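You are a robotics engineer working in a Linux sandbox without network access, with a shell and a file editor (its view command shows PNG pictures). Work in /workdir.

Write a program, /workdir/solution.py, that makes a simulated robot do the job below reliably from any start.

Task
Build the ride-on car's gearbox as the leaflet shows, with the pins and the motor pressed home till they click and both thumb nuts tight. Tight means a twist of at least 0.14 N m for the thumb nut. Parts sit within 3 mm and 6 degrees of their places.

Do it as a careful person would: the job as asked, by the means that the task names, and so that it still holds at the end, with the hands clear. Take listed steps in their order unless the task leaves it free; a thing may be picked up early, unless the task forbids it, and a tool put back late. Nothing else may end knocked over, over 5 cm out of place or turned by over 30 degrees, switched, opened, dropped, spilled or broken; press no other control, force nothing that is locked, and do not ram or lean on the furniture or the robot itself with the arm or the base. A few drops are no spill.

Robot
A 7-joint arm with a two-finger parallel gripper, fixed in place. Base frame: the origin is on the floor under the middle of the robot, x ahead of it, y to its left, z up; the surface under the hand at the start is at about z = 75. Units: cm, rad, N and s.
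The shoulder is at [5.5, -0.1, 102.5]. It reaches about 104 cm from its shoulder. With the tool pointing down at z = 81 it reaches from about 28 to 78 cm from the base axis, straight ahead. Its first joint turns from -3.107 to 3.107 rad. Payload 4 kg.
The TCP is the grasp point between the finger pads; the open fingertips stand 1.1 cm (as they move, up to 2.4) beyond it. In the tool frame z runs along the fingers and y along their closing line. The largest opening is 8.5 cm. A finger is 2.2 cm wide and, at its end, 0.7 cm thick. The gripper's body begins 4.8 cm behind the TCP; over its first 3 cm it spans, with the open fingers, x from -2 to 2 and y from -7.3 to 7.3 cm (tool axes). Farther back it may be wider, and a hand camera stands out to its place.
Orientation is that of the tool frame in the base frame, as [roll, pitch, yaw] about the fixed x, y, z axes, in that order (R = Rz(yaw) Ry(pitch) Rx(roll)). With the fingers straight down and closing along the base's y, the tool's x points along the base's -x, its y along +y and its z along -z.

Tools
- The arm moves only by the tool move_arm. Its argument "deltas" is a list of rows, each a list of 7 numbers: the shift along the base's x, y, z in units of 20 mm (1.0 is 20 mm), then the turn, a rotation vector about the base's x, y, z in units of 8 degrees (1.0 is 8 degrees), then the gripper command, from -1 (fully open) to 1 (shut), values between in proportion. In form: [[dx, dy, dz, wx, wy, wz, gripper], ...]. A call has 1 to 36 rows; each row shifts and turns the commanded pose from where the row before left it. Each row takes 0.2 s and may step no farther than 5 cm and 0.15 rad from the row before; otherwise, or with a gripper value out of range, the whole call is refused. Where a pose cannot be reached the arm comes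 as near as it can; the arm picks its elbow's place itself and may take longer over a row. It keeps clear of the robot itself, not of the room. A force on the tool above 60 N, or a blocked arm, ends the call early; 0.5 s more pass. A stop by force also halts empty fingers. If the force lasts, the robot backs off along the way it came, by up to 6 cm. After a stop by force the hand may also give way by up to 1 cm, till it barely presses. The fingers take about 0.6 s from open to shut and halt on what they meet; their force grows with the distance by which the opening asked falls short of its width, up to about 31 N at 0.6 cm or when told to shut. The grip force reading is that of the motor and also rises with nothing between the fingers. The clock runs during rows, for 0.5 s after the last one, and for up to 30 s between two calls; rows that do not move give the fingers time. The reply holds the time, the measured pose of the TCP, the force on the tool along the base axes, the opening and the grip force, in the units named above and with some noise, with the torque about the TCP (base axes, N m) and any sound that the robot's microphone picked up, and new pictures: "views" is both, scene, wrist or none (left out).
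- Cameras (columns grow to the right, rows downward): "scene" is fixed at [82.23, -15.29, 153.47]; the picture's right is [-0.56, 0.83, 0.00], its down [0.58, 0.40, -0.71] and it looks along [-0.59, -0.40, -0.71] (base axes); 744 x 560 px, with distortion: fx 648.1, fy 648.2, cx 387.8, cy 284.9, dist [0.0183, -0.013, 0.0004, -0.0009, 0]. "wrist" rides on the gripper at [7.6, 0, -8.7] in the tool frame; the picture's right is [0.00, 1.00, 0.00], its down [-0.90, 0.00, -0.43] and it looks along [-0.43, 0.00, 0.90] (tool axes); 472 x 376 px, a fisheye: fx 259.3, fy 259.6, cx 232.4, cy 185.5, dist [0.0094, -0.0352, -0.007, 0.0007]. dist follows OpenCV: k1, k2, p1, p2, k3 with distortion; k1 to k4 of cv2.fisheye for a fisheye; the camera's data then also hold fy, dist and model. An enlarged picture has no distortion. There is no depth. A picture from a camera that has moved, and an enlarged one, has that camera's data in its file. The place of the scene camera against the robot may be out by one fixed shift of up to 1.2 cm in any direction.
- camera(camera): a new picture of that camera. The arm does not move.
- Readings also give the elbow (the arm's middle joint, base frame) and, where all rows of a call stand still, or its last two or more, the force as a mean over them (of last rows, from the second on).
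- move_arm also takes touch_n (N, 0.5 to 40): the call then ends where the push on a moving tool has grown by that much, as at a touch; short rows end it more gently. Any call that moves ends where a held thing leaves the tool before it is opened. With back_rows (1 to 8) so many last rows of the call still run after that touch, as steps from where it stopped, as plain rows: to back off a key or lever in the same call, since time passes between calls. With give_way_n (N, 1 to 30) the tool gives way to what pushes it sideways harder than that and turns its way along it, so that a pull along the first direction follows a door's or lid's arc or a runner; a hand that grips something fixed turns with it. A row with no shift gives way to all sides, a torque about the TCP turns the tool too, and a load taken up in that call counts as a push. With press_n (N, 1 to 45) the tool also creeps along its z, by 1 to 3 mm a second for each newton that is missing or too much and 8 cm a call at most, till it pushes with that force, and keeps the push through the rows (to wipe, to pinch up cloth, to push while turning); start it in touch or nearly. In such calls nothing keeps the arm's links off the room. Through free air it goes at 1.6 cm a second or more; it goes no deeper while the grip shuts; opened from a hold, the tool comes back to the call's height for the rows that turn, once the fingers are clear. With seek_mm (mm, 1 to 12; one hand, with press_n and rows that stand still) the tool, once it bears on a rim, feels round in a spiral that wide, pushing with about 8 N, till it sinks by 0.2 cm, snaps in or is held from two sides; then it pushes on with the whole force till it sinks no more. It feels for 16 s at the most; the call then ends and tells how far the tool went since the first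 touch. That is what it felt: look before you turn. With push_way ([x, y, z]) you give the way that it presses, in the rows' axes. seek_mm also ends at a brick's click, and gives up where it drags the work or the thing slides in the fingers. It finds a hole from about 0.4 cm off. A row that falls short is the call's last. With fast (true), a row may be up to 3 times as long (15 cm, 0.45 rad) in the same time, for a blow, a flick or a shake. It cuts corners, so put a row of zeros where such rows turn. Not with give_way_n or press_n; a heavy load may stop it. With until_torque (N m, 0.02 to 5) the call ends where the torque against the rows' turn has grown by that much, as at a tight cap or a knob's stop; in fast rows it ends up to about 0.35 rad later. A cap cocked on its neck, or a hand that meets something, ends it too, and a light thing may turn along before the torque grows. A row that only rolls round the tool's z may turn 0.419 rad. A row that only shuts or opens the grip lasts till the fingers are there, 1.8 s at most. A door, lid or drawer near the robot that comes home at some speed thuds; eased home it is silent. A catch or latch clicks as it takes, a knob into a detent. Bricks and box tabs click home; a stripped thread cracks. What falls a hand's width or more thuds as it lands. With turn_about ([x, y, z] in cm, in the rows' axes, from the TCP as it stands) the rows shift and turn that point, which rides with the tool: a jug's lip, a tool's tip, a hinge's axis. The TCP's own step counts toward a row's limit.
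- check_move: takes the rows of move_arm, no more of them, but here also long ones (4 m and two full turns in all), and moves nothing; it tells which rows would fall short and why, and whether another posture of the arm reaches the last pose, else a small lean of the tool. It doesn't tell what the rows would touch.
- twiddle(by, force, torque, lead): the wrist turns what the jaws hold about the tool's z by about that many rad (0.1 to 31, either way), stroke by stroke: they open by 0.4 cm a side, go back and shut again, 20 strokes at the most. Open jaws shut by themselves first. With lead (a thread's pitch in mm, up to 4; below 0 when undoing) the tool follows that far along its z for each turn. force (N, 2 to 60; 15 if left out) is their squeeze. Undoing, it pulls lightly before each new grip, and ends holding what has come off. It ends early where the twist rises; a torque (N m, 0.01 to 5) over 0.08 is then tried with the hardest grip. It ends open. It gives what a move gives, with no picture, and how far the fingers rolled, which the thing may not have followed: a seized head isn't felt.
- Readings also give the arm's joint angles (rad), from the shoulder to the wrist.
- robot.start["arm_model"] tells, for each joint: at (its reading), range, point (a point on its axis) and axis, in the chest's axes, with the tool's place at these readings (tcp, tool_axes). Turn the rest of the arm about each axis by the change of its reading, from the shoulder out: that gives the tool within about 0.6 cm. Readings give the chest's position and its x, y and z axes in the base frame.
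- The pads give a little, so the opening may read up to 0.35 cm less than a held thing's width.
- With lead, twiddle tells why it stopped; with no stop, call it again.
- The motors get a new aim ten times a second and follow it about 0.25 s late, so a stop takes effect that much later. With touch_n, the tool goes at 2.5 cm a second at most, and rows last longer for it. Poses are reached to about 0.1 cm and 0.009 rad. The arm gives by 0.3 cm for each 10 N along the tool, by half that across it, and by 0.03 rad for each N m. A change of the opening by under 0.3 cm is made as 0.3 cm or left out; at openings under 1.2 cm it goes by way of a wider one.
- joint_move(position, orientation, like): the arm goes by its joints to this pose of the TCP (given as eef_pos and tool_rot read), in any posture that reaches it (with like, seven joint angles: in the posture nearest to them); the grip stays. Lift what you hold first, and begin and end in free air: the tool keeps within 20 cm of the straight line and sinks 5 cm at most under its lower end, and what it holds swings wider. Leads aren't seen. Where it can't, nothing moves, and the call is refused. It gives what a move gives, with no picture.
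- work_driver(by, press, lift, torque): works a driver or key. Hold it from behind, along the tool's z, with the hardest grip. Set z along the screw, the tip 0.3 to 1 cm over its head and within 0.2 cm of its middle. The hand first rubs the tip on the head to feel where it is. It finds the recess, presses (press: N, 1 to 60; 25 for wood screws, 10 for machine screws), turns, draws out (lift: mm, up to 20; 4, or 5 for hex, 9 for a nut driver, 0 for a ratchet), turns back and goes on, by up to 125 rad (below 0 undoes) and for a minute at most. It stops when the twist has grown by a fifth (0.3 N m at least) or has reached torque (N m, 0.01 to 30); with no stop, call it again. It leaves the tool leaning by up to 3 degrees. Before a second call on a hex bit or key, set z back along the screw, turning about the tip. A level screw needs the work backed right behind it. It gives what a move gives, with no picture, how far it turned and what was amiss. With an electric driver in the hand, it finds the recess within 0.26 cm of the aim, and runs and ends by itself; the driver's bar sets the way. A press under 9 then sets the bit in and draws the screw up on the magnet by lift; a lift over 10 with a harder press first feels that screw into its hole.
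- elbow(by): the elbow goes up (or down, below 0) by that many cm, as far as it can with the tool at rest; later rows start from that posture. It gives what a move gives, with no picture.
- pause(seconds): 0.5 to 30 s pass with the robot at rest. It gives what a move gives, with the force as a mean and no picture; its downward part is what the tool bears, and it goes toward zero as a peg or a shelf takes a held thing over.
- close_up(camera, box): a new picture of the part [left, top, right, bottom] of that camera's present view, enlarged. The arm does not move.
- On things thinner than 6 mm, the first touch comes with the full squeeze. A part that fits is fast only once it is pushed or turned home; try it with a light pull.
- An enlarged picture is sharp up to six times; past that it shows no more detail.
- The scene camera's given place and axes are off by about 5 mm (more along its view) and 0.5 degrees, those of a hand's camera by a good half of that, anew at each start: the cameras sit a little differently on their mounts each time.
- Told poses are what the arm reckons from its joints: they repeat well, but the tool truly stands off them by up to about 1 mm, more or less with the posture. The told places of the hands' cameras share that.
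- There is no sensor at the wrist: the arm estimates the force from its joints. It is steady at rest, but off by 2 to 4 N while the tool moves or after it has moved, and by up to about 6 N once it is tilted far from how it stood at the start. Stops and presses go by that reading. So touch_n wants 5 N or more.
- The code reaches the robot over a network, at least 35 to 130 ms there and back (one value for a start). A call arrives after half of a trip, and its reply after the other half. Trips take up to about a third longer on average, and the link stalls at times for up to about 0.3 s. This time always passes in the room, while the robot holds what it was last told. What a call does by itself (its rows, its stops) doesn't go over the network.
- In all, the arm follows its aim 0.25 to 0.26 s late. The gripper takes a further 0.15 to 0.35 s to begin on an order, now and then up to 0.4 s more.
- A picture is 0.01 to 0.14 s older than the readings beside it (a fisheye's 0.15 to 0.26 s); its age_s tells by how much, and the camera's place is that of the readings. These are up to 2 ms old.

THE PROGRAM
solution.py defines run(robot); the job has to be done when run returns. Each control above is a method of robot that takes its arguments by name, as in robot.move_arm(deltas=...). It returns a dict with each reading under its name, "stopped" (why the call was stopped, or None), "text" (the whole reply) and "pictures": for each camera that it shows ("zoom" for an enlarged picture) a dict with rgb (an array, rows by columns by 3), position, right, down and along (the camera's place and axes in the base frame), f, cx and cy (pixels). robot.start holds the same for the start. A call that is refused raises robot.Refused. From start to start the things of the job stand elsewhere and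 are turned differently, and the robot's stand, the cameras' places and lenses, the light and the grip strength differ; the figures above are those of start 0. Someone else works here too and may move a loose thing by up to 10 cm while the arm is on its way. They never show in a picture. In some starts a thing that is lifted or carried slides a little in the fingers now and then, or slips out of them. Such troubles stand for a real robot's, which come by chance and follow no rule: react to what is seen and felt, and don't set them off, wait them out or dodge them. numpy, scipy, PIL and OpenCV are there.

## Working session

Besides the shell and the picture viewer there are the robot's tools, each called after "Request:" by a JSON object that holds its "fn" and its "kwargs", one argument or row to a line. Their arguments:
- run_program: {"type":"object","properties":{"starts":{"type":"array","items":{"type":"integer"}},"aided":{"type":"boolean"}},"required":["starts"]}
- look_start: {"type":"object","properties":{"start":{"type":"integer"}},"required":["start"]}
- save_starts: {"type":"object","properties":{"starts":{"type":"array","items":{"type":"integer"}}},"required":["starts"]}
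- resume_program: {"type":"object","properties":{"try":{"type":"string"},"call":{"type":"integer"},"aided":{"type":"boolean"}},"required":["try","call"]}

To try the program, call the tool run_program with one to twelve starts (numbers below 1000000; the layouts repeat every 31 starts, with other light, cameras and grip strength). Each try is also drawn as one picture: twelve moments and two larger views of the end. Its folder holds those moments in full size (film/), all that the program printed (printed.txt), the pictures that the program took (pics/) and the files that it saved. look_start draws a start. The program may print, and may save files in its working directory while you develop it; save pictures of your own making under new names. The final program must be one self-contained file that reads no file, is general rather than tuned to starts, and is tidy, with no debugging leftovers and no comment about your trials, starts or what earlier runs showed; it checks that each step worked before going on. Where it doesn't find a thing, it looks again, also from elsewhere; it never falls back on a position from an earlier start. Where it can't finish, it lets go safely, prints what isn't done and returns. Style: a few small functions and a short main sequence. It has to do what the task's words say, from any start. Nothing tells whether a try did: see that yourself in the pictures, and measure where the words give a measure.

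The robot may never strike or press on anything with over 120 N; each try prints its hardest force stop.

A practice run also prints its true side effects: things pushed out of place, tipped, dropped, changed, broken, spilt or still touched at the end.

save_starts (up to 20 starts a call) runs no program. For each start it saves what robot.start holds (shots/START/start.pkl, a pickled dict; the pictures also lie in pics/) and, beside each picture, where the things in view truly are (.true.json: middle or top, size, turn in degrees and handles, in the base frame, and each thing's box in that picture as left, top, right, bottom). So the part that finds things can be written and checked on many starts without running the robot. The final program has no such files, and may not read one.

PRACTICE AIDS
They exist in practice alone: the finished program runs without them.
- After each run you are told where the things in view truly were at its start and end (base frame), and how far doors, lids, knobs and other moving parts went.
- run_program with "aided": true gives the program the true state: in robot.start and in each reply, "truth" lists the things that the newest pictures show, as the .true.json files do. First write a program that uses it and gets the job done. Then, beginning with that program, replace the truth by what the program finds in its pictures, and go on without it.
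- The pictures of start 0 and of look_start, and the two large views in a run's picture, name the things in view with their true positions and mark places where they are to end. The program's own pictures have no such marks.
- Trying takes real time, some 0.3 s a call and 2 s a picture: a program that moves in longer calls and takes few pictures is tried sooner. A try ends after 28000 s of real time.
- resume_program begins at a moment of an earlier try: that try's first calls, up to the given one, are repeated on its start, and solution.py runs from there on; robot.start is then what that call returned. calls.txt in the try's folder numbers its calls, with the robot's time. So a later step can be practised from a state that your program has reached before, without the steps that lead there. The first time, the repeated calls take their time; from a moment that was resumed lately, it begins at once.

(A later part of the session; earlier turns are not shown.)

```bash
cd /workdir; cat dev/build.py; cat dev/hooks.py 2>/dev/null | head -150; ls dev; cat dev/lg.sh; python3 dev/build.py; wc -l solution.py
```

```text
import sys,glob
src=''.join(open(f).read() for f in sorted(glob.glob('/workdir/dev/src/*.py')))
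open('/workdir/dev/clean.py','w').write(src)
opt=dict(a.split('=') for a in sys.argv[1:] if '=' in a)
if 'final' not in sys.argv: src+='\nOPT = %r\n'%opt+open('/workdir/dev/hooks.py').read()+(open('/workdir/dev/'+opt['extra']).read() if 'extra' in opt else '')
open('/workdir/solution.py','w').write(src); compile(src,'s','exec')


# ================= dev hooks =================
import os, sys, time, pickle, functools, traceback
DEV = dict(calls=0, n=0, cell=None, truth={}, depth=0)
def rd(x, k=2): return np.round(np.asarray(x, float), k).tolist()
def log(*a):
    c = DEV['cell']; print('%6.0f #%d' % (c.arm.reply['clock'] if c else 0, DEV['calls']), ' ' * DEV['depth'], *a, file=DEV['log'], flush=True)
class Rec:
    def __init__(s, r): s.r = r; s.start = r.start; s.Refused = r.Refused
    def __getattr__(s, n):
        def f(**k):
            DEV['calls'] += 1
            try: r = getattr(s.r, n)(**k)
            except s.Refused as e: log('REFUSED', n, e); raise
            if 'truth' in r:
                for name in {t['name'] for t in r['truth']}: DEV['truth'][name] = (DEV['calls'], [t for t in r['truth'] if t['name'] == name])
                print(DEV['calls'], [(t['name'], t.get('centre'), t.get('tilt'), t.get('yaw')) for t in r['truth']], file=DEV['tf'], flush=True)
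            if n != 'close_up':
                ex = [l for l in r['text'].split('\n') if l and not l.startswith(("joints allow", 'clock', 'eef_pos', 'tool_rot', 'force:', 'wrist_torque', 'grip_width', 'grasp_force', 'joint ang', 'elbow', 'chest', 'mean force'))]
                print('%6.0f #%d' % (r['clock'], DEV['calls']), n, len(k.get('deltas', [])), r['eef_pos'], 'F', r['force'], 'w', r['grip_width'], 'q', rd(r['joint angles'], 1), ex, file=DEV['raw'], flush=True)
                for l in ex:
                    if 'as much as was ask' not in l and 'strokes' not in l: log('!', l[:230])
            return r
        return f
def state(cell):
    return dict(bodies={b.name: (None if b.pose is None else b.pose.copy(), b.held) for b in [cell.board, cell.fittings, cell.case, cell.leaflet] + cell.parts},
                cams={n: (c.pose.copy(), c.wood.copy()) for n, c in cell.arm.cameras.items()}, todo=[p.name for p in cell.to_do], aim=cell.arm.aim, opening=cell.arm.opening, lenses={n: {**l, 'rgb': np.zeros(l['rgb'].shape[:2] + (0,))} for n, l in cell.arm.lenses.items()}, reply={k: v for k, v in cell.arm.reply.items() if k != 'pictures'})
def restore(cell, st):
    B = {b.name: b for b in [cell.board, cell.fittings, cell.case, cell.leaflet] + cell.parts}
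    for n, (p, h) in st['bodies'].items():
        B[n].pose, B[n].held = p, h
        if h: cell.arm.load = B[n]
    for n, (p, w) in st['cams'].items(): cell.arm.cameras[n].pose, cell.arm.cameras[n].wood = p, w
    cell.to_do = [B[n] for n in st['todo']]; cell.arm.aim = st['aim']; cell.arm.opening = st['opening']; cell.arm.lenses = st['lenses']
    return B
def save(name, obj):
    pickle.dump(obj, open(name + '.pkl', 'wb'))
_zoom = Arm.zoom
def zoom(self, name, target, half):
    vs = _zoom(self, name, target, half)
    for v in vs:
        v.id = DEV['calls']; p = dict(v.picture); p['rgb'] = cv2.imencode('.png', p['rgb'])[1]
        save('v%04d' % v.id, dict(picture=p, name=name, tool=self.tool, width=self.width))
    return vs
Arm.zoom = zoom
_follow = Arm.follow
def follow(self, path, hold=1, **k):
    r = _follow(self, path, hold, **k); print('       dev', rd(difference(self.aim, self.tool)[:3]), rd(np.degrees(difference(self.aim, self.tool)[3:]), 1), file=DEV['raw'], flush=True); return r
Arm.follow = follow
def local(b):
    c = DEV['cell']
    if b.pose is None: return 'None'
    if b.held: return 'hand %s ax %s' % (rd(b.pose[:3, 3]), rd(b.pose[:3, 2], 3))
    T = b.pose if b is c.case or c.case.pose is None else inv(c.case.pose) @ b.pose
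    return '%s t%.1f y%.1f' % (rd(T[:3, 3]), np.degrees(tilt(T)), np.degrees(heading_of(T[:, 0] if not b.shape.symmetric or b.seat is None else T[:, 2])))
def truth(b):
    c = DEV['cell']; key = ''.join(x for x in b.name if not x.isdigit()).strip(); T = [(n, t) for k, (n, ts) in DEV['truth'].items() if k.endswith(key) for t in ts if 'centre' in t]
    if not T or b.pose is None: return ''
    W = b.where(c.arm.tool); m = point(W, b.shape.centre); n, t = min(T, key=lambda x: norm(x[1]['centre'] - m))
    return 'ERR@%d %s tilt %.0f/%s' % (n, rd(m - t['centre'], 1), np.degrees(tilt(W)), t.get('tilt'))
_fit = fit
def fit(views, spreads, world, **k):
    c = DEV['cell']
    if DEV.get('insearch') or c is None: return _fit(views, spreads, world, **k)
    before = state(c); old = {t: t.pose for t in spreads}; _fit(views, spreads, world, **k); DEV['n'] += 1
    nm = lambda t: t.name if isinstance(t, Body) else [n for n, x in c.arm.cameras.items() if x is t][0]
    save('f%03d' % DEV['n'], dict(kind='fit', views=[v.id for v in views], spreads={nm(t): s for t, s in spreads.items()}, k=k, before=before, after=state(c)))
    log('fit%d' % DEV['n'], [v.id for v in views], ' | '.join('%s d%s r%.1f' % (nm(t), rd(difference(old[t], t.pose)[:3]), np.degrees(norm(difference(old[t], t.pose)[3:]))) + (' a%s' % rd([agreement([v], t, world) for v in views]) if isinstance(t, Body) and t.shape is not BOARD else '') for t in spreads))
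_search = search
def search(views, body, world, guesses, reach, rise=0, **k):
    c = DEV['cell']; before = state(c); DEV['insearch'] = 1; t = time.time()
    try: s = _search(views, body, world, guesses, reach, rise, **k)
    finally: DEV['insearch'] = 0
    DEV['n'] += 1
    save('f%03d' % DEV['n'], dict(kind='search', views=[v.id for v in views], body=body.name, guesses=guesses, reach=reach, rise=rise, k=k, before=before, after=state(c), score=s))
    log('search%d' % DEV['n'], body.name, [v.id for v in views], 'score %.2f' % s, local(body), '%.1fs' % (time.time() - t))
    return s
def traced(name, show=None):
    f = globals()[name]
    def g(*a, **k):
        t = time.time()
        try: r = f(*a, **k)
        except Setback as e: log(name, 'SETBACK', e); raise
        if show: log(name, show(r, *a), '(%.0fs)' % (time.time() - t) if time.time() - t > 3 and name in ('choose_grasp', 'survey') else '')
        return r
    globals()[name] = g
def gtxt(r, cell, part):
    T = part.pose @ r.tool
    return '%s cost %.2f lean %.0f slant %.0f w %.1f at %s twist %.0f' % (part.name, r.cost, np.degrees(np.pi - tilt(r.tool)), np.degrees(np.pi - tilt(T)), r.width, rd(r.tool[:3, 3]), np.degrees(posture(T)[6]))
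traced('choose_grasp', gtxt)
traced('lower', lambda r, arm, part, d, f: '%.2f of %.2f off %s lag %.2f F %s%s' % (r, d, rd((part.where(arm.tool)[:3, 3] - mouth_of(part))[:2]), arm.lag, arm.reply['force'], ' CLICK' * arm.clicked))
traced('dragging', lambda r, c, p: r)
traced('measure_gap', lambda r, c, p, v: local(p) + ' ' + truth(p))
traced('inspect', lambda r, c, p: '%s %s %s %s' % (r, p.name, local(p), truth(p)))
traced('check', lambda r, c, p: '%s left %.2f off %s' % (local(p), p.seat.travel - depth_of(p, None), rd((p.pose[:3, 3] - mouth_of(p))[:2])) + ' ' + truth(p))
traced('pick', lambda r, c, p: 'w %.2f %s' % (c.arm.width, local(p)))
traced('set_down', lambda r, c, p: local(p))
traced('measure_case', lambda r, c: '%s %s he %s' % (r, local(c.case), rd(difference(np.eye(4), c.arm.cameras['wrist'].pose), 3)))
traced('survey', lambda r, c, v, p: p.name + ' ' + str([None if x is None else rd(point(inv(c.case.pose), x[:3, 3]), 0) for x in r[:4]]))
traced('attempt', lambda r, c, p: '%s %s' % (p.name, 'HOME' if r else 'not home'))
_install = install
def install(cell, part):
    save('s_%s' % part.name.replace(' ', ''), state(cell)); log('=====', part.name)
    if part.name == OPT.get('stop'): raise Setback('dev stop')
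    _install(cell, part)
_Cell = Cell
def Cell(robot):
    if OPT.get('resume'): robot.start = {**robot.start, 'pictures': {}}
    DEV['cell'] = _Cell(robot); return DEV['cell']
_prepare = prepare
def prepare(cell):
    if OPT.get('resume'): restore(cell, pickle.load(open(OPT['resume'], 'rb')))
    else: _prepare(cell)
_run = run
def run(robot):
    DEV['log'] = open('log.txt', 'w'); DEV['raw'] = open('raw.txt', 'w'); DEV['tf'] = open('truth.txt', 'w'); t = time.time()
    try: _run(Rec(robot))
    except Exception: log(traceback.format_exc()); raise
    finally: log('end, real %.0f s' % (time.time() - t), 'TODO', [p.name for p in DEV['cell'].to_do]); save('s_end', state(DEV['cell']))
b_insp.py
b_mot.py
b_surv.py
build.py
clean.py
e1.py
e2.py
e3.py
e4.py
e5.py
e6.py
e7.py
g_case.py
g_cover.py
g_cover2.py
g_fix.py
g_parts.py
geo.py
he14.pkl
hooks.py
lg.sh
lib0.py
mont.py
off.py
src
sub.py
t_spot.py
x_data.py
x_pin.py
x_pin2.py
x_settle.py
#!/bin/bash
# lg.sh run 'regex' [from] [to] : filtered log
f=$(ls -d /workdir/runs/$1*| head -1)/log.txt
sed -n "${3:-1},${4:-\$}p" $f | grep -E "${2:-.}" | sed -E 's/^ +//; s/  +/ /g; s/, /,/g' | cut -c1-${W:-190}
1537 solution.py
```

Request:
{"fn": "run_program", "kwargs": {
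  "starts": [0,2,3,5,6,7,8,9,11,13,15,19],
  "aided": true
}}

```text
start 0: the program ran to its end; ended at 597 s after 237 calls; force stops 0; side effects: none; picture: runs/019_start0/film.png
truly, at the start (base frame, cm): output gear middle [3.8, -67.6, 77.4], turned 161.0 degrees; blue gear middle [-2.8, -44.1, 76.5], turned 141.0 degrees; orange gear middle [13.7, -45.1, 77.7], turned 161.0 degrees; green gear middle [13.9, -55.6, 77.6], turned -42.0 degrees; gearbox cover middle [60.7, -61.4, 78.8], turned 93.0 degrees; steel pin middle [58.2, -49.3, 79.0], turned 180.0 degrees; steel pin middle [54.8, -49.3, 79.0], turned 180.0 degrees; steel pin middle [51.4, -49.3, 79.0], turned 180.0 degrees; steel pin middle [48.0, -49.3, 79.0], turned 180.0 degrees; thumb nut middle [30.7, -46.4, 77.0], turned -28.0 degrees; thumb nut middle [46.2, -41.7, 77.0], turned -146.0 degrees; drive motor middle [51.0, -66.9, 79.7], turned 54.0 degrees; gearbox case middle [31.9, -55.5, 79.9], turned 180.0 degrees; gearbox job board middle [32.0, -55.5, 77.1], turned 180.0 degrees; toy gearbox leaflet middle [15.2, -83.2, 88.3], turned -180.0 degrees
truly, at the end (base frame, cm): output gear middle [3.8, -67.6, 77.4], turned 161.0 degrees; blue gear middle [-2.8, -44.1, 76.5], turned 141.0 degrees; orange gear middle [13.7, -45.1, 77.7], turned 161.0 degrees; green gear middle [13.9, -55.6, 77.6], turned -42.0 degrees; gearbox cover middle [60.7, -61.4, 78.8], turned 93.0 degrees; steel pin middle [58.2, -49.3, 79.0], turned 180.0 degrees; steel pin middle [43.3, -50.7, 76.6], turned -88.0 degrees; steel pin middle [32.6, -56.6, 79.3], turned 93.0 degrees; steel pin middle [36.6, -55.5, 79.3], turned 133.0 degrees; thumb nut middle [30.7, -46.4, 77.0], turned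 -28.0 degrees; thumb nut middle [46.2, -41.7, 77.0], turned -146.0 degrees; drive motor middle [51.0, -66.9, 79.7], turned 54.0 degrees; gearbox case middle [31.9, -55.5, 79.9], turned 180.0 degrees; gearbox job board middle [32.0, -55.5, 77.1], turned 180.0 degrees; test button middle [42.0, -80.0, 77.0], slid to -0.0 (shut 0.0, open 0.3); toy gearbox leaflet middle [15.2, -83.2, 88.3], turned -180.0 degrees
truly, parts that move: test button slides from 0 (shut) to 3 (open) mm: -0 at the start, -0 to -0 on the way, -0 at the end
pin 3: it slipped out of the fingers
pin 3: the fingers missed it
pin 3: the fingers missed it
pin 3: it is no longer there
pin 3: it is no longer there
pin 3: it is no longer there
pin 3: the fingers missed it
pin 3: it is no longer there
pin 3: it is no longer there
pin 3: the hand cannot get at it
Stopped: the pin 3 is not in place. Not done: pin 3, pin 4, output gear, blue gear, orange gear, green gear, cover, thumb nut 1, thumb nut 2, motor

start 2: the program ran to its end; ended at 528 s after 189 calls; force stops 0; side effects: none; picture: runs/019_start2/film.png
truly, at the start (base frame, cm): output gear middle [47.7, -53.0, 77.4], turned 43.0 degrees; blue gear middle [40.1, -23.5, 76.4], turned 90.0 degrees; orange gear middle [51.6, -35.1, 77.7], turned -157.0 degrees; green gear middle [33.4, -30.2, 76.3], turned 89.0 degrees; gearbox cover middle [86.5, -17.2, 79.0], turned -29.0 degrees; steel pin middle [76.0, -0.8, 79.0], turned -135.0 degrees; steel pin middle [73.6, -3.2, 79.0], turned -135.0 degrees; steel pin middle [71.2, -5.6, 79.0], turned -135.0 degrees; steel pin middle [68.8, -8.0, 79.0], turned -135.0 degrees; thumb nut middle [49.4, -18.3, 77.0], turned 60.0 degrees; thumb nut middle [75.5, -5.5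, 77.0], turned -90.0 degrees; drive motor middle [77.3, -26.4, 79.7], turned 35.0 degrees
truly, at the end (base frame, cm): output gear middle [47.7, -53.0, 77.4], turned 43.0 degrees; blue gear middle [40.1, -23.5, 76.4], turned 90.0 degrees; orange gear middle [51.6, -35.1, 77.7], turned -157.0 degrees; green gear middle [33.4, -30.2, 76.3], turned 89.0 degrees; gearbox cover middle [86.5, -17.2, 79.0], turned -29.0 degrees; steel pin middle [76.0, -0.8, 79.0], turned -135.0 degrees; steel pin middle [73.6, -3.2, 79.0], turned -135.0 degrees; steel pin middle [71.2, -5.6, 79.0], turned -135.0 degrees; steel pin middle [66.0, -21.1, 79.3], turned 156.0 degrees; thumb nut middle [49.4, -18.3, 77.0], turned 60.0 degrees; thumb nut middle [75.5, -5.5, 77.0], turned -90.0 degrees; drive motor middle [77.3, -26.4, 79.7], turned 35.0 degrees; gearbox case middle [61.8, -23.7, 79.9], turned -135.0 degrees; gearbox job board middle [61.9, -23.7, 77.1], turned -135.0 degrees; toy gearbox leaflet middle [68.8, -54.7, 88.3], turned -133.0 degrees; test button middle [86.3, -33.9, 77.0], slid to -0.0 (shut 0.0, open 0.3)
truly, parts that move: test button slides from 0 (shut) to 3 (open) mm: -0 at the start, -0 to -0 on the way, -0 at the end
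pin 1: it does not stand in its seat
pin 1: the hand cannot get at it
pin 1: the hand cannot get at it
pin 1: it is no longer there
pin 1: it is no longer there
pin 1: the hand cannot get at it
pin 1: it is no longer there
pin 1: the hand cannot get at it
pin 1: the hand cannot get at it
pin 1: the hand cannot get at it
Stopped: the pin 1 is not in place. Not done: pin 1, pin 2, pin 3, pin 4, output gear, blue gear, orange gear, green gear, cover, thumb nut 1, thumb nut 2, motor

start 3: the program ran to its end; ended at 548 s after 295 calls; force stops 0; side effects: none; picture: runs/019_start3/film.png
truly, at the start (base frame, cm): output gear middle [37.3, -40.0, 77.1], turned 62.0 degrees; blue gear middle [50.8, -22.8, 77.7], turned 47.0 degrees; orange gear middle [58.3, -31.8, 77.7], turned 55.0 degrees; green gear middle [61.9, -12.2, 77.6], turned 49.0 degrees; gearbox cover middle [89.6, -7.8, 78.8], turned -78.0 degrees; steel pin middle [79.5, 2.8, 79.0], turned -135.0 degrees; steel pin middle [77.1, 0.4, 79.0], turned -135.0 degrees; steel pin middle [74.7, -2.0, 79.0], turned -135.0 degrees; steel pin middle [72.3, -4.4, 79.0], turned -135.0 degrees; thumb nut middle [63.4, -5.1, 77.0], turned -154.0 degrees; thumb nut middle [75.1, -10.0, 77.0], turned 93.0 degrees; drive motor middle [56.4, -9.7, 79.7], turned 37.0 degrees; gearbox case middle [65.3, -20.2, 79.9], turned -135.0 degrees; gearbox job board middle [65.4, -20.1, 77.1], turned -135.0 degrees
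truly, at the end (base frame, cm): output gear middle [37.3, -40.0, 77.1], turned 62.0 degrees; blue gear middle [50.8, -22.8, 77.7], turned 47.0 degrees; orange gear middle [58.3, -31.8, 77.7], turned 55.0 degrees; green gear middle [61.9, -12.2, 77.6], turned 49.0 degrees; gearbox cover middle [89.6, -7.8, 78.8], turned -78.0 degrees; steel pin middle [79.6, 2.8, 79.0], turned -135.0 degrees; steel pin middle [77.1, 0.4, 79.0], turned -135.0 degrees; steel pin middle [74.7, -2.0, 79.0], turned -135.0 degrees; steel pin middle [68.7, -18.6, 76.9], turned 73.0 degrees; thumb nut middle [63.4, -5.1, 77.0], turned -154.0 degrees; thumb nut middle [75.1, -10.0, 77.0], turned 93.0 degrees; drive motor middle [56.4, -9.7, 79.7], turned 37.0 degrees; gearbox case middle [65.3, -20.2, 79.9], turned -135.0 degrees; gearbox job board middle [65.4, -20.1, 77.1], turned -135.0 degrees; toy gearbox leaflet middle [67.6, -55.1, 88.3], turned -137.0 degrees; test button middle [89.8, -30.4, 77.0], slid to -0.0 (shut 0.0, open 0.3)
truly, parts that move: test button slides from 0 (shut) to 3 (open) mm: -0 at the start, -0 to -0 on the way, -0 at the end
pin 1: it does not stand in its seat
clearing the hand: the arm did not get there
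pin 1: it is no longer there
pin 1: it is no longer there
pin 1: it is no longer there
pin 1: it is no longer there
pin 1: it is no longer there
pin 1: it does not stand in its seat
pin 1: the hand cannot get at it
pin 1: the hand cannot get at it
pin 1: the hand cannot get at it
Stopped: the pin 1 is not in place. Not done: pin 1, pin 2, pin 3, pin 4, output gear, blue gear, orange gear, green gear, cover, thumb nut 1, thumb nut 2, motor

start 5: the program ran to its end; ended at 660 s after 243 calls; force stops 0; side effects: none; picture: runs/019_start5/film.png
truly, at the start (base frame, cm): output gear middle [34.6, -41.4, 77.4], turned 119.0 degrees; blue gear middle [41.2, -22.7, 76.4], turned -99.0 degrees; orange gear middle [39.5, -50.7, 76.4], turned -36.0 degrees; green gear middle [50.0, -36.5, 77.6], turned -62.0 degrees; gearbox cover middle [88.3, -12.1, 79.0], turned 126.0 degrees; steel pin middle [76.0, -0.8, 79.0], turned -135.0 degrees; steel pin middle [73.6, -3.2, 79.0], turned -135.0 degrees; steel pin middle [71.2, -5.6, 79.0], turned -135.0 degrees; steel pin middle [68.8, -8.0, 79.0], turned -135.0 degrees; thumb nut middle [56.2, -17.9, 77.0], turned 136.0 degrees; thumb nut middle [75.3, -27.9, 77.0], turned 85.0 degrees; drive motor middle [69.8, -39.5, 77.6], turned 117.0 degrees
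truly, at the end (base frame, cm): output gear middle [34.6, -41.4, 77.4], turned 119.0 degrees; blue gear middle [41.2, -22.7, 76.4], turned -99.0 degrees; orange gear middle [39.5, -50.7, 76.4], turned -36.0 degrees; green gear middle [50.0, -36.5, 77.6], turned -62.0 degrees; gearbox cover middle [88.3, -12.1, 79.0], turned 126.0 degrees; steel pin middle [76.0, -0.8, 79.0], turned -135.0 degrees; steel pin middle [58.7, -25.3, 76.9], turned -30.0 degrees; steel pin middle [63.1, -24.0, 79.3], turned 106.0 degrees; steel pin middle [65.2, -20.4, 79.3], turned 148.0 degrees; thumb nut middle [56.2, -17.9, 77.0], turned 136.0 degrees; thumb nut middle [75.3, -27.9, 77.0], turned 85.0 degrees; drive motor middle [69.8, -39.5, 77.6], turned 117.0 degrees; gearbox case middle [61.9, -23.7, 79.9], turned -135.0 degrees; gearbox job board middle [61.9, -23.7, 77.1], turned -135.0 degrees; toy gearbox leaflet middle [69.4, -55.3, 88.3], turned -136.0 degrees; test button middle [86.3, -33.9, 77.0], slid to -0.0 (shut 0.0, open 0.3)
truly, parts that move: test button slides from 0 (shut) to 3 (open) mm: -0 at the start, -0 to -0 on the way, -0 at the end
pin 3: it does not stand in its seat
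pin 3: the fingers missed it
pin 3: the hand cannot get at it
pin 3: the hand cannot get at it
pin 3: the hand cannot get at it
pin 3: the hand cannot get at it
pin 3: it is no longer there
pin 3: the hand cannot get at it
pin 3: the hand cannot get at it
pin 3: the hand cannot get at it
Stopped: the pin 3 is not in place. Not done: pin 3, pin 4, output gear, blue gear, orange gear, green gear, cover, thumb nut 1, thumb nut 2, motor

start 6: the program ran to its end; ended at 1056 s after 734 calls; force stops 0; side effects: none; picture: runs/019_start6/film.png
truly, at the start (base frame, cm): output gear middle [46.5, -52.8, 77.4], turned -28.0 degrees; blue gear middle [49.2, -40.4, 77.7], turned 102.0 degrees; orange gear middle [63.7, -47.0, 77.7], turned -109.0 degrees; green gear middle [53.2, -25.0, 77.6], turned -154.0 degrees; gearbox cover middle [96.1, -14.1, 78.6], turned -53.0 degrees; steel pin middle [79.6, -4.3, 79.0], turned -135.0 degrees; steel pin middle [77.1, -6.7, 79.0], turned -135.0 degrees; steel pin middle [74.7, -9.1, 79.0], turned -135.0 degrees; steel pin middle [72.3, -11.5, 79.0], turned -135.0 degrees; thumb nut middle [65.0, -15.3, 77.0], turned -33.0 degrees; thumb nut middle [59.9, -20.3, 77.0], turned -176.0 degrees; drive motor middle [42.5, -45.0, 79.7], turned -94.0 degrees
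truly, at the end (base frame, cm): output gear middle [46.5, -52.8, 77.4], turned -28.0 degrees; blue gear middle [49.2, -40.4, 77.7], turned 102.0 degrees; orange gear middle [63.7, -47.0, 77.7], turned -109.0 degrees; green gear middle [53.3, -25.0, 77.6], turned -154.0 degrees; gearbox cover middle [96.1, -14.1, 78.6], turned -53.0 degrees; steel pin middle [79.6, -4.3, 79.0], turned -135.0 degrees; steel pin middle [77.2, -6.7, 79.0], turned -135.0 degrees; steel pin middle [74.7, -9.1, 79.0], turned -135.0 degrees; steel pin middle [71.5, -26.9, 80.4], turned 61.0 degrees; thumb nut middle [66.2, -16.4, 77.1], turned -29.0 degrees; drive motor middle [42.5, -45.0, 79.7], turned -94.0 degrees; gearbox case middle [68.2, -23.6, 81.2], turned 135.0 degrees; gearbox job board middle [65.4, -27.2, 77.1], turned -135.0 degrees; screwdriver middle [95.7, -23.2, 75.8], turned -116.0 degrees; test button middle [89.8, -37.5, 77.0], slid to -0.0 (shut 0.0, open 0.3); tester spring middle [93.4, -37.5, 77.5], slid to -0.0 (shut 0.0, open 0.3)
truly, parts that move: test button slides from 0 (shut) to 3 (open) mm: -0 at the start, -0 to -0 on the way, -0 at the end; tester spring slides from 0 (shut) to 3 (open) mm: -0 at the start, -0 to -0 on the way, -0 at the end
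pin 1: it does not stand in its seat
pin 1: it does not stand in its seat
clearing the hand: the arm did not get there
pin 1: it does not stand in its seat
pin 1: it does not go in
pin 1: it does not go in
pin 1: it does not stand in its seat
pin 1: the fingers met something
pin 1: the hand cannot get at it
pin 1: it is no longer there
pin 1: the fingers met something
Stopped: the pin 1 is not in place. Not done: pin 1, pin 2, pin 3, pin 4, output gear, blue gear, orange gear, green gear, cover, thumb nut 1, thumb nut 2, motor

start 7: the program ran to its end; ended at 4572 s after 1650 calls; force stops 0; side effects: none; picture: runs/019_start7/film.png
truly, at the start (base frame, cm): output gear middle [36.2, -46.1, 77.1], turned -124.0 degrees; blue gear middle [29.2, -33.3, 77.7], turned 161.0 degrees; orange gear middle [28.6, -13.9, 76.4], turned 124.0 degrees; green gear middle [24.6, -24.2, 77.6], turned -71.0 degrees; gearbox cover middle [71.3, -11.9, 78.8], turned 41.0 degrees; steel pin middle [65.4, 9.8, 79.0], turned -135.0 degrees; steel pin middle [63.0, 7.4, 79.0], turned -135.0 degrees; steel pin middle [60.6, 5.0, 79.0], turned -135.0 degrees; steel pin middle [58.2, 2.6, 79.0], turned -135.0 degrees; thumb nut middle [36.1, -11.0, 77.0], turned -44.0 degrees; thumb nut middle [68.2, 19.2, 75.6], turned 104.0 degrees; drive motor middle [47.8, -4.2, 79.7], turned -77.0 degrees; gearbox case middle [51.2, -13.1, 79.9], turned -135.0 degrees; gearbox job board middle [51.3, -13.1, 77.1], turned -135.0 degrees
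truly, at the end (base frame, cm): gearbox cover middle [51.2, -13.1, 81.6], turned -137.0 degrees; thumb nut middle [51.3, -16.8, 83.9], turned -99.0 degrees; thumb nut middle [50.0, -9.6, 83.1], turned -7.0 degrees; drive motor middle [47.8, -4.2, 79.7], turned -77.0 degrees; screwdriver middle [81.7, -9.1, 75.8], turned -115.0 degrees; charger switch middle [95.0, -18.1, 77.9], slid to 0.0 (shut 0.0, open 1.4); test button middle [75.7, -23.3, 77.0], slid to -0.0 (shut 0.0, open 0.3); front charger spring middle [97.0, -19.8, 78.3], slid to -0.0 (shut 0.0, open 0.3); battery tester middle [78.5, -26.1, 76.5], turned -135.0 degrees; tester needle middle [80.6, -27.1, 76.9], turned to 0.0 degrees (shut 0.0, open 85.0); duster middle [96.9, 6.4, 75.3], its own corners [[95.4, 17.1, 75.1], [95.0, 16.6, 75.3], [95.3, 16.4, 75.4], [95.8, 16.4, 75.6]], 27% lying open; battery charger middle [95.5, -21.9, 76.9], turned -135.0 degrees; back charger spring middle [99.5, -22.4, 78.3], slid to -0.0 (shut 0.0, open 0.3); gearbox case middle [51.2, -13.2, 80.5], turned -137.0 degrees; rechargeable battery middle [89.3, -35.0, 75.9], turned -129.0 degrees; gearbox job board middle [51.3, -13.1, 77.1], turned -135.0 degrees
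truly, parts that move: test button slides from 0 (shut) to 3 (open) mm: -0 at the start, -0 to -0 on the way, -0 at the end; tester spring slides from 0 (shut) to 3 (open) mm: -0 at the start, -0 to -0 on the way, -0 at the end; charger switch slides from 0 (shut) to 14 (open) mm: 0 at the start, 0 to 0 on the way, 0 at the end; front charger spring slides from 0 (shut) to 3 (open) mm: -0 at the start, -0 to -0 on the way, -0 at the end; tester needle turns from 0 (shut) to 85 (open) degrees: 0 at the start, 0 to 0 on the way, 0 at the end; back charger spring slides from 0 (shut) to 3 (open) mm: -0 at the start, -0 to -0 on the way, -0 at the end
thumb nut 2: it was not found
thumb nut 2: it was not found
thumb nut 2: it was not found
thumb nut 2: it was not found
thumb nut 2: it was not found
thumb nut 2: it was not found
thumb nut 2: it was not found
thumb nut 2: it was not found
thumb nut 2: it is no longer there
Stopped: the thumb nut 2 is not in place. Not done: thumb nut 2, motor

start 8: the program ran to its end; ended at 862 s after 604 calls; force stops 1, the hardest at 83 N; side effects: gearbox case is still touched; gearbox pin3 does not stay where it was left; picture: runs/019_start8/film.png
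truly, at the start (base frame, cm): output gear middle [41.1, -43.3, 77.2], turned 133.0 degrees; blue gear middle [53.3, -2.8, 76.5], turned 130.0 degrees; orange gear middle [49.6, -13.3, 77.7], turned 13.0 degrees; green gear middle [28.6, -32.3, 76.3], turned 118.0 degrees; gearbox cover middle [86.9, 0.8, 78.8], turned 117.0 degrees; steel pin middle [76.0, 6.3, 79.0], turned -135.0 degrees; steel pin middle [73.6, 3.9, 79.0], turned -135.0 degrees; steel pin middle [71.2, 1.5, 79.0], turned -135.0 degrees; steel pin middle [68.8, -0.9, 79.0], turned -135.0 degrees; thumb nut middle [54.1, -25.7, 77.0], turned -176.0 degrees; thumb nut middle [80.8, -22.0, 75.6], turned -44.0 degrees; drive motor middle [40.5, -21.6, 79.7], turned -57.0 degrees; gearbox case middle [61.8, -16.7, 79.9], turned -135.0 degrees; gearbox job board middle [61.9, -16.6, 77.1], turned -135.0 degrees
truly, at the end (base frame, cm): output gear middle [40.0, -46.0, 76.7], turned 118.0 degrees; blue gear middle [53.3, -2.8, 76.5], turned 130.0 degrees; orange gear middle [49.6, -13.3, 77.7], turned 13.0 degrees; green gear middle [28.6, -32.3, 76.3], turned 118.0 degrees; gearbox cover middle [86.9, 0.8, 78.8], turned 117.0 degrees; steel pin middle [76.0, 6.3, 79.0], turned -135.0 degrees; steel pin middle [73.6, 3.9, 79.0], turned -135.0 degrees; steel pin middle [44.6, -34.4, 80.0], turned -140.0 degrees; steel pin middle [45.7, -29.8, 84.8], turned 81.0 degrees; thumb nut middle [54.1, -25.7, 77.0], turned -176.0 degrees; thumb nut middle [80.8, -22.0, 75.6], turned -44.0 degrees; drive motor middle [40.5, -21.6, 79.7], turned -57.0 degrees; gearbox case middle [44.4, -34.2, 83.4], turned -106.0 degrees; gearbox job board middle [61.9, -16.6, 77.1], turned -135.0 degrees; toy gearbox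 leaflet middle [72.7, -51.7, 88.3], turned -135.0 degrees; test button middle [86.3, -26.9, 77.0], slid to -0.0 (shut 0.0, open 0.3)
truly, parts that move: test button slides from 0 (shut) to 3 (open) mm: -0 at the start, -0 to -0 on the way, -0 at the end
pin 1: it does not stand in its seat
pin 1: it does not stand in its seat
pin 2: it does not go in
pin 2: it does not stand in its seat
pin 2: the hand cannot get at it
pin 2: the arm did not get there
clearing the hand: the arm did not get there
pin 2: the arm did not get there
clearing the hand: the arm did not get there
pin 2: the arm did not get there
clearing the hand: the arm did not get there
pin 2: the arm did not get there
clearing the hand: the arm did not get there
pin 2: the arm did not get there
clearing the hand: the arm did not get there
pin 2: the arm did not get there
clearing the hand: the arm did not get there
pin 2: the arm did not get there
clearing the hand: the arm did not get there
Stopped: the pin 2 is not in place. Not done: pin 2, pin 3, pin 4, output gear, blue gear, orange gear, green gear, cover, thumb nut 1, thumb nut 2, motor
clearing the hand: the arm did not get there
clearing the hand: stopped in row 9: the force on the tool passed its limit at 83 N (the readings are from after the stop); the commanded pose is now the measured one
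clearing the hand: the arm did not get there

start 9: the program ran to its end; ended at 579 s after 199 calls; force stops 0; side effects: none; picture: runs/019_start9/film.png
truly, at the start (base frame, cm): output gear middle [45.8, -50.5, 77.4], turned 113.0 degrees; blue gear middle [39.2, -28.0, 77.7], turned 55.0 degrees; orange gear middle [68.0, -31.1, 77.7], turned -114.0 degrees; green gear middle [53.5, -14.9, 77.6], turned 6.0 degrees; gearbox cover middle [87.2, -15.0, 79.0], turned 141.0 degrees; steel pin middle [76.0, -0.8, 79.0], turned -135.0 degrees; steel pin middle [73.6, -3.2, 79.0], turned -135.0 degrees; steel pin middle [71.2, -5.6, 79.0], turned -135.0 degrees; steel pin middle [68.8, -8.0, 79.0], turned -135.0 degrees; thumb nut middle [80.8, -1.4, 77.0], turned -91.0 degrees; thumb nut middle [43.3, -21.1, 76.0], turned -153.0 degrees; drive motor middle [47.9, -36.0, 79.7], turned 153.0 degrees
truly, at the end (base frame, cm): output gear middle [45.8, -50.5, 77.4], turned 113.0 degrees; blue gear middle [39.2, -28.0, 77.7], turned 55.0 degrees; orange gear middle [68.0, -31.1, 77.7], turned -114.0 degrees; green gear middle [53.5, -14.9, 77.6], turned 6.0 degrees; gearbox cover middle [87.2, -15.0, 79.0], turned 141.0 degrees; steel pin middle [76.0, -0.8, 79.0], turned -135.0 degrees; steel pin middle [73.6, -3.2, 79.0], turned -135.0 degrees; steel pin middle [61.4, -26.7, 76.9], turned 152.0 degrees; steel pin middle [65.1, -20.5, 79.3], turned 165.0 degrees; thumb nut middle [80.8, -1.4, 77.0], turned -91.0 degrees; thumb nut middle [43.3, -21.1, 76.0], turned -153.0 degrees; drive motor middle [47.9, -36.0, 79.7], turned 153.0 degrees; gearbox case middle [61.8, -23.8, 79.9], turned -135.0 degrees; gearbox job board middle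 [61.9, -23.7, 77.1], turned -135.0 degrees; toy gearbox leaflet middle [68.7, -55.7, 88.3], turned -135.0 degrees; test button middle [86.3, -33.9, 77.0], slid to -0.0 (shut 0.0, open 0.3)
truly, parts that move: test button slides from 0 (shut) to 3 (open) mm: -0 at the start, -0 to -0 on the way, -0 at the end
pin 2: it does not stand in its seat
pin 2: the hand cannot get at it
pin 2: it is no longer there
pin 2: the hand cannot get at it
pin 2: the hand cannot get at it
pin 2: the hand cannot get at it
pin 2: the hand cannot get at it
pin 2: the hand cannot get at it
pin 2: the hand cannot get at it
pin 2: the hand cannot get at it
Stopped: the pin 2 is not in place. Not done: pin 2, pin 3, pin 4, output gear, blue gear, orange gear, green gear, cover, thumb nut 1, thumb nut 2, motor

start 11: the program ran to its end; ended at 657 s after 243 calls; force stops 0; side effects: none; picture: runs/019_start11/film.png
truly, at the start (base frame, cm): output gear middle [5.6, -57.1, 77.4], turned -42.0 degrees; blue gear middle [39.7, -57.7, 77.7], turned -93.0 degrees; orange gear middle [45.7, -32.5, 77.7], turned 144.0 degrees; green gear middle [18.2, -41.7, 77.6], turned -58.0 degrees; gearbox cover middle [63.3, -52.7, 78.8], turned 89.0 degrees; steel pin middle [63.2, -39.3, 79.0], turned 180.0 degrees; steel pin middle [59.8, -39.3, 79.0], turned 180.0 degrees; steel pin middle [56.4, -39.3, 79.0], turned 180.0 degrees; steel pin middle [53.0, -39.3, 79.0], turned 180.0 degrees; thumb nut middle [55.6, -60.4, 76.0], turned -122.0 degrees; thumb nut middle [35.8, -31.7, 77.0], turned -130.0 degrees; drive motor middle [4.4, -35.3, 79.7], turned 144.0 degrees; toy gearbox leaflet middle [20.0, -73.0, 88.3], turned 180.0 degrees; gearbox case middle [36.9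, -45.5, 79.9], turned 180.0 degrees; gearbox job board middle [37.0, -45.5, 77.1], turned 180.0 degrees
truly, at the end (base frame, cm): output gear middle [5.6, -57.1, 77.4], turned -42.0 degrees; blue gear middle [39.7, -57.7, 77.7], turned -93.0 degrees; orange gear middle [45.7, -32.5, 77.7], turned 144.0 degrees; green gear middle [18.2, -41.7, 77.6], turned -58.0 degrees; gearbox cover middle [63.3, -52.7, 78.8], turned 89.0 degrees; steel pin middle [63.2, -39.3, 79.0], turned 180.0 degrees; steel pin middle [59.8, -39.3, 79.0], turned 180.0 degrees; steel pin middle [36.3, -46.8, 76.9], turned 151.0 degrees; steel pin middle [41.6, -45.6, 79.3], turned 143.0 degrees; thumb nut middle [55.6, -60.4, 76.0], turned -122.0 degrees; thumb nut middle [35.8, -31.7, 77.0], turned -130.0 degrees; drive motor middle [4.4, -35.3, 79.7], turned 144.0 degrees; toy gearbox leaflet middle [20.0, -73.0, 88.3], turned 180.0 degrees; gearbox case middle [36.9, -45.5, 79.9], turned 180.0 degrees; gearbox job board middle [37.0, -45.5, 77.1], turned 180.0 degrees; test button middle [47.0, -70.0, 77.0], slid to -0.0 (shut 0.0, open 0.3)
truly, parts that move: test button slides from 0 (shut) to 3 (open) mm: -0 at the start, -0 to -0 on the way, -0 at the end
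pin 1: it slipped out of the fingers
pin 2: it does not stand in its seat
clearing the hand: the arm did not get there
pin 2: the hand cannot get at it
pin 2: the hand cannot get at it
pin 2: the hand cannot get at it
pin 2: the hand cannot get at it
pin 2: the hand cannot get at it
pin 2: the hand cannot get at it
pin 2: the hand cannot get at it
pin 2: the hand cannot get at it
pin 2: the hand cannot get at it
Stopped: the pin 2 is not in place. Not done: pin 2, pin 3, pin 4, output gear, blue gear, orange gear, green gear, cover, thumb nut 1, thumb nut 2, motor

start 13: the program ran to its end; ended at 2155 s after 1015 calls; force stops 0; side effects: none; picture: runs/019_start13/film.png
truly, at the start (base frame, cm): output gear middle [46.2, -52.7, 77.4], turned 64.0 degrees; blue gear middle [73.4, -27.0, 77.7], turned -97.0 degrees; orange gear middle [52.8, -33.7, 77.7], turned 35.0 degrees; green gear middle [37.3, -43.8, 77.6], turned -63.0 degrees; gearbox cover middle [87.5, -5.6, 78.8], turned -47.0 degrees; steel pin middle [76.0, -0.8, 79.0], turned -135.0 degrees; steel pin middle [73.6, -3.2, 79.0], turned -135.0 degrees; steel pin middle [71.2, -5.6, 79.0], turned -135.0 degrees; steel pin middle [68.8, -8.0, 79.0], turned -135.0 degrees; thumb nut middle [44.2, -19.5, 76.1], turned 42.0 degrees; thumb nut middle [46.9, -28.4, 77.0], turned 23.0 degrees; drive motor middle [54.6, -17.5, 79.7], turned 66.0 degrees; gearbox case middle [61.8, -23.8, 79.9], turned -135.0 degrees; gearbox job board middle [61.9, -23.7, 77.1], turned -135.0 degrees
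truly, at the end (base frame, cm): gearbox cover middle [61.9, -23.8, 81.0], turned -135.0 degrees; thumb nut middle [60.7, -20.5, 82.9], turned -135.0 degrees; thumb nut middle [62.3, -27.7, 82.9], turned -85.0 degrees; drive motor middle [57.2, -28.6, 83.8], turned 117.0 degrees; gearbox case middle [61.8, -23.8, 79.9], turned -135.0 degrees; gearbox job board middle [61.9, -23.7, 77.1], turned -135.0 degrees; toy gearbox leaflet middle [65.8, -56.1, 88.3], turned -134.0 degrees; test button middle [86.3, -33.9, 77.0], slid to -0.0 (shut 0.0, open 0.3); battery tester middle [89.1, -36.8, 76.5], turned -135.0 degrees; screwdriver middle [92.3, -19.7, 75.8], turned -115.0 degrees
truly, parts that move: test button slides from 0 (shut) to 3 (open) mm: -0 at the start, -0 to -0 on the way, -0 at the end; tester spring slides from 0 (shut) to 3 (open) mm: -0 at the start, -0 to -0 on the way, -0 at the end
cover: it is no longer there
motor: it does not stand in its seat
motor: it has not clicked
motor: it has not clicked
motor: it has not clicked
motor: it has not clicked
motor: it does not stand in its seat
motor: it does not stand in its seat
motor: it has not clicked

start 15: the program ran to its end; ended at 638 s after 428 calls; force stops 0; side effects: none; picture: runs/019_start15/film.png
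truly, at the start (base frame, cm): output gear middle [6.4, -32.9, 77.4], turned -90.0 degrees; blue gear middle [2.1, -52.3, 76.4], turned 8.0 degrees; orange gear middle [23.2, -36.0, 77.7], turned 107.0 degrees; green gear middle [18.7, -58.6, 77.6], turned 153.0 degrees; gearbox cover middle [60.0, -60.3, 79.0], turned 165.0 degrees; steel pin middle [63.2, -39.3, 79.0], turned 180.0 degrees; steel pin middle [59.8, -39.3, 79.0], turned 180.0 degrees; steel pin middle [56.4, -39.3, 79.0], turned 180.0 degrees; steel pin middle [53.0, -39.3, 79.0], turned 180.0 degrees; thumb nut middle [43.1, -36.7, 77.0], turned -126.0 degrees; thumb nut middle [55.9, -30.0, 76.1], turned -180.0 degrees; drive motor middle [12.2, -58.3, 79.7], turned -20.0 degrees; gearbox case middle [36.9, -45.5, 79.9], turned 180.0 degrees; gearbox job board middle [37.0, -45.5, 77.1], turned 180.0 degrees
truly, at the end (base frame, cm): output gear middle [6.4, -32.9, 77.4], turned -90.0 degrees; blue gear middle [2.1, -52.3, 76.4], turned 8.0 degrees; orange gear middle [23.2, -36.0, 77.7], turned 107.0 degrees; green gear middle [19.1, -58.7, 77.6], turned 153.0 degrees; gearbox cover middle [60.0, -60.3, 79.0], turned 165.0 degrees; steel pin middle [63.2, -39.3, 79.0], turned 180.0 degrees; steel pin middle [59.8, -39.3, 79.0], turned 180.0 degrees; steel pin middle [56.4, -39.3, 79.0], turned 180.0 degrees; steel pin middle [18.6, -48.4, 80.6], turned 72.0 degrees; thumb nut middle [43.1, -36.7, 77.0], turned -126.0 degrees; thumb nut middle [55.9, -30.0, 76.1], turned -180.0 degrees; drive motor middle [9.8, -60.9, 76.4], turned -90.0 degrees; gearbox case middle [16.7, -52.7, 81.1], turned -120.0 degrees; toy gearbox leaflet middle [20.0, -73.2, 88.3], turned -180.0 degrees; gearbox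 job board middle [37.0, -45.5, 77.1], turned 180.0 degrees; test button middle [47.0, -70.0, 77.0], slid to -0.0 (shut 0.0, open 0.3)
truly, parts that move: test button slides from 0 (shut) to 3 (open) mm: -0 at the start, -0 to -0 on the way, -0 at the end
pin 1: it does not stand in its seat
pin 1: it is no longer there
pin 1: it is no longer there
pin 1: the fingers missed it
pin 1: it does not go in
pin 1: the arm did not get there
clearing the hand: the arm did not get there
clearing the hand: the arm did not get there
clearing the hand: the arm did not get there
pin 1: the arm did not get there
clearing the hand: the arm did not get there
pin 1: the arm did not get there
clearing the hand: the arm did not get there
pin 1: the arm did not get there
clearing the hand: the arm did not get there
Stopped: the pin 1 is not in place. Not done: pin 1, pin 2, pin 3, pin 4, output gear, blue gear, orange gear, green gear, cover, thumb nut 1, thumb nut 2, motor
clearing the hand: the arm did not get there
clearing the hand: the arm did not get there

start 19: the program ran to its end; ended at 456 s after 150 calls; force stops 0; side effects: none; picture: runs/019_start19/film.png
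truly, at the start (base frame, cm): output gear middle [48.0, -33.3, 77.4], turned 37.0 degrees; blue gear middle [32.9, -40.7, 77.7], turned 53.0 degrees; orange gear middle [27.9, -35.5, 77.7], turned -81.0 degrees; green gear middle [40.8, -44.8, 77.6], turned -137.0 degrees; gearbox cover middle [80.5, -3.8, 78.8], turned 37.0 degrees; steel pin middle [72.5, 2.8, 79.0], turned -135.0 degrees; steel pin middle [70.1, 0.4, 79.0], turned -135.0 degrees; steel pin middle [67.7, -2.0, 79.0], turned -135.0 degrees; steel pin middle [65.3, -4.4, 79.0], turned -135.0 degrees; thumb nut middle [42.1, -19.3, 77.0], turned 49.0 degrees; thumb nut middle [67.9, -9.6, 77.0], turned 53.0 degrees; drive motor middle [65.0, -38.0, 77.9], turned -60.0 degrees; gearbox case middle [58.3, -20.2, 79.9], turned -135.0 degrees; gearbox job board middle [58.3, -20.1, 77.1], turned -135.0 degrees
truly, at the end (base frame, cm): output gear middle [48.0, -33.3, 77.4], turned 37.0 degrees; blue gear middle [32.9, -40.7, 77.7], turned 53.0 degrees; orange gear middle [27.9, -35.5, 77.7], turned -81.0 degrees; green gear middle [40.8, -44.8, 77.6], turned -137.0 degrees; gearbox cover middle [80.5, -3.8, 78.8], turned 37.0 degrees; steel pin middle [72.5, 2.8, 79.0], turned -135.0 degrees; steel pin middle [70.1, 0.4, 79.0], turned -135.0 degrees; steel pin middle [67.7, -2.0, 79.0], turned -135.0 degrees; steel pin middle [65.3, -4.4, 79.0], turned -135.0 degrees; thumb nut middle [42.1, -19.3, 77.0], turned 49.0 degrees; thumb nut middle [67.9, -9.6, 77.0], turned 53.0 degrees; drive motor middle [65.0, -38.0, 77.9], turned -60.0 degrees; artificial plant middle [29.5, -81.2, 78.1], turned -174.0 degrees; toy gearbox leaflet middle [65.8, -51.7, 88.3], turned -135.0 degrees; plush flower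 middle [20.8, -91.3, 76.8]; plush puppy middle [40.4, -92.5, 76.8]
truly, parts that move: test button slides from 0 (shut) to 3 (open) mm: -0 at the start, -0 to -0 on the way, -0 at the end; tester spring slides from 0 (shut) to 3 (open) mm: -0 at the start, -0 to -0 on the way, -0 at the end; charger switch slides from 0 (shut) to 14 (open) mm: 0 at the start, 0 to 0 on the way, 0 at the end
Stopped: it was not found. Not done: pin 1, pin 2, pin 3, pin 4, output gear, blue gear, orange gear, green gear, cover, thumb nut 1, thumb nut 2, motor
```

```bash
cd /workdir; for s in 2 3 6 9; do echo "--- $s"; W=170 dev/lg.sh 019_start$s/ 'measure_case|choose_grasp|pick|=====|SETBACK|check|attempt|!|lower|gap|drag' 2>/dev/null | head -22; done
```

```text
--- 2
--- 3
--- 6
--- 9
```

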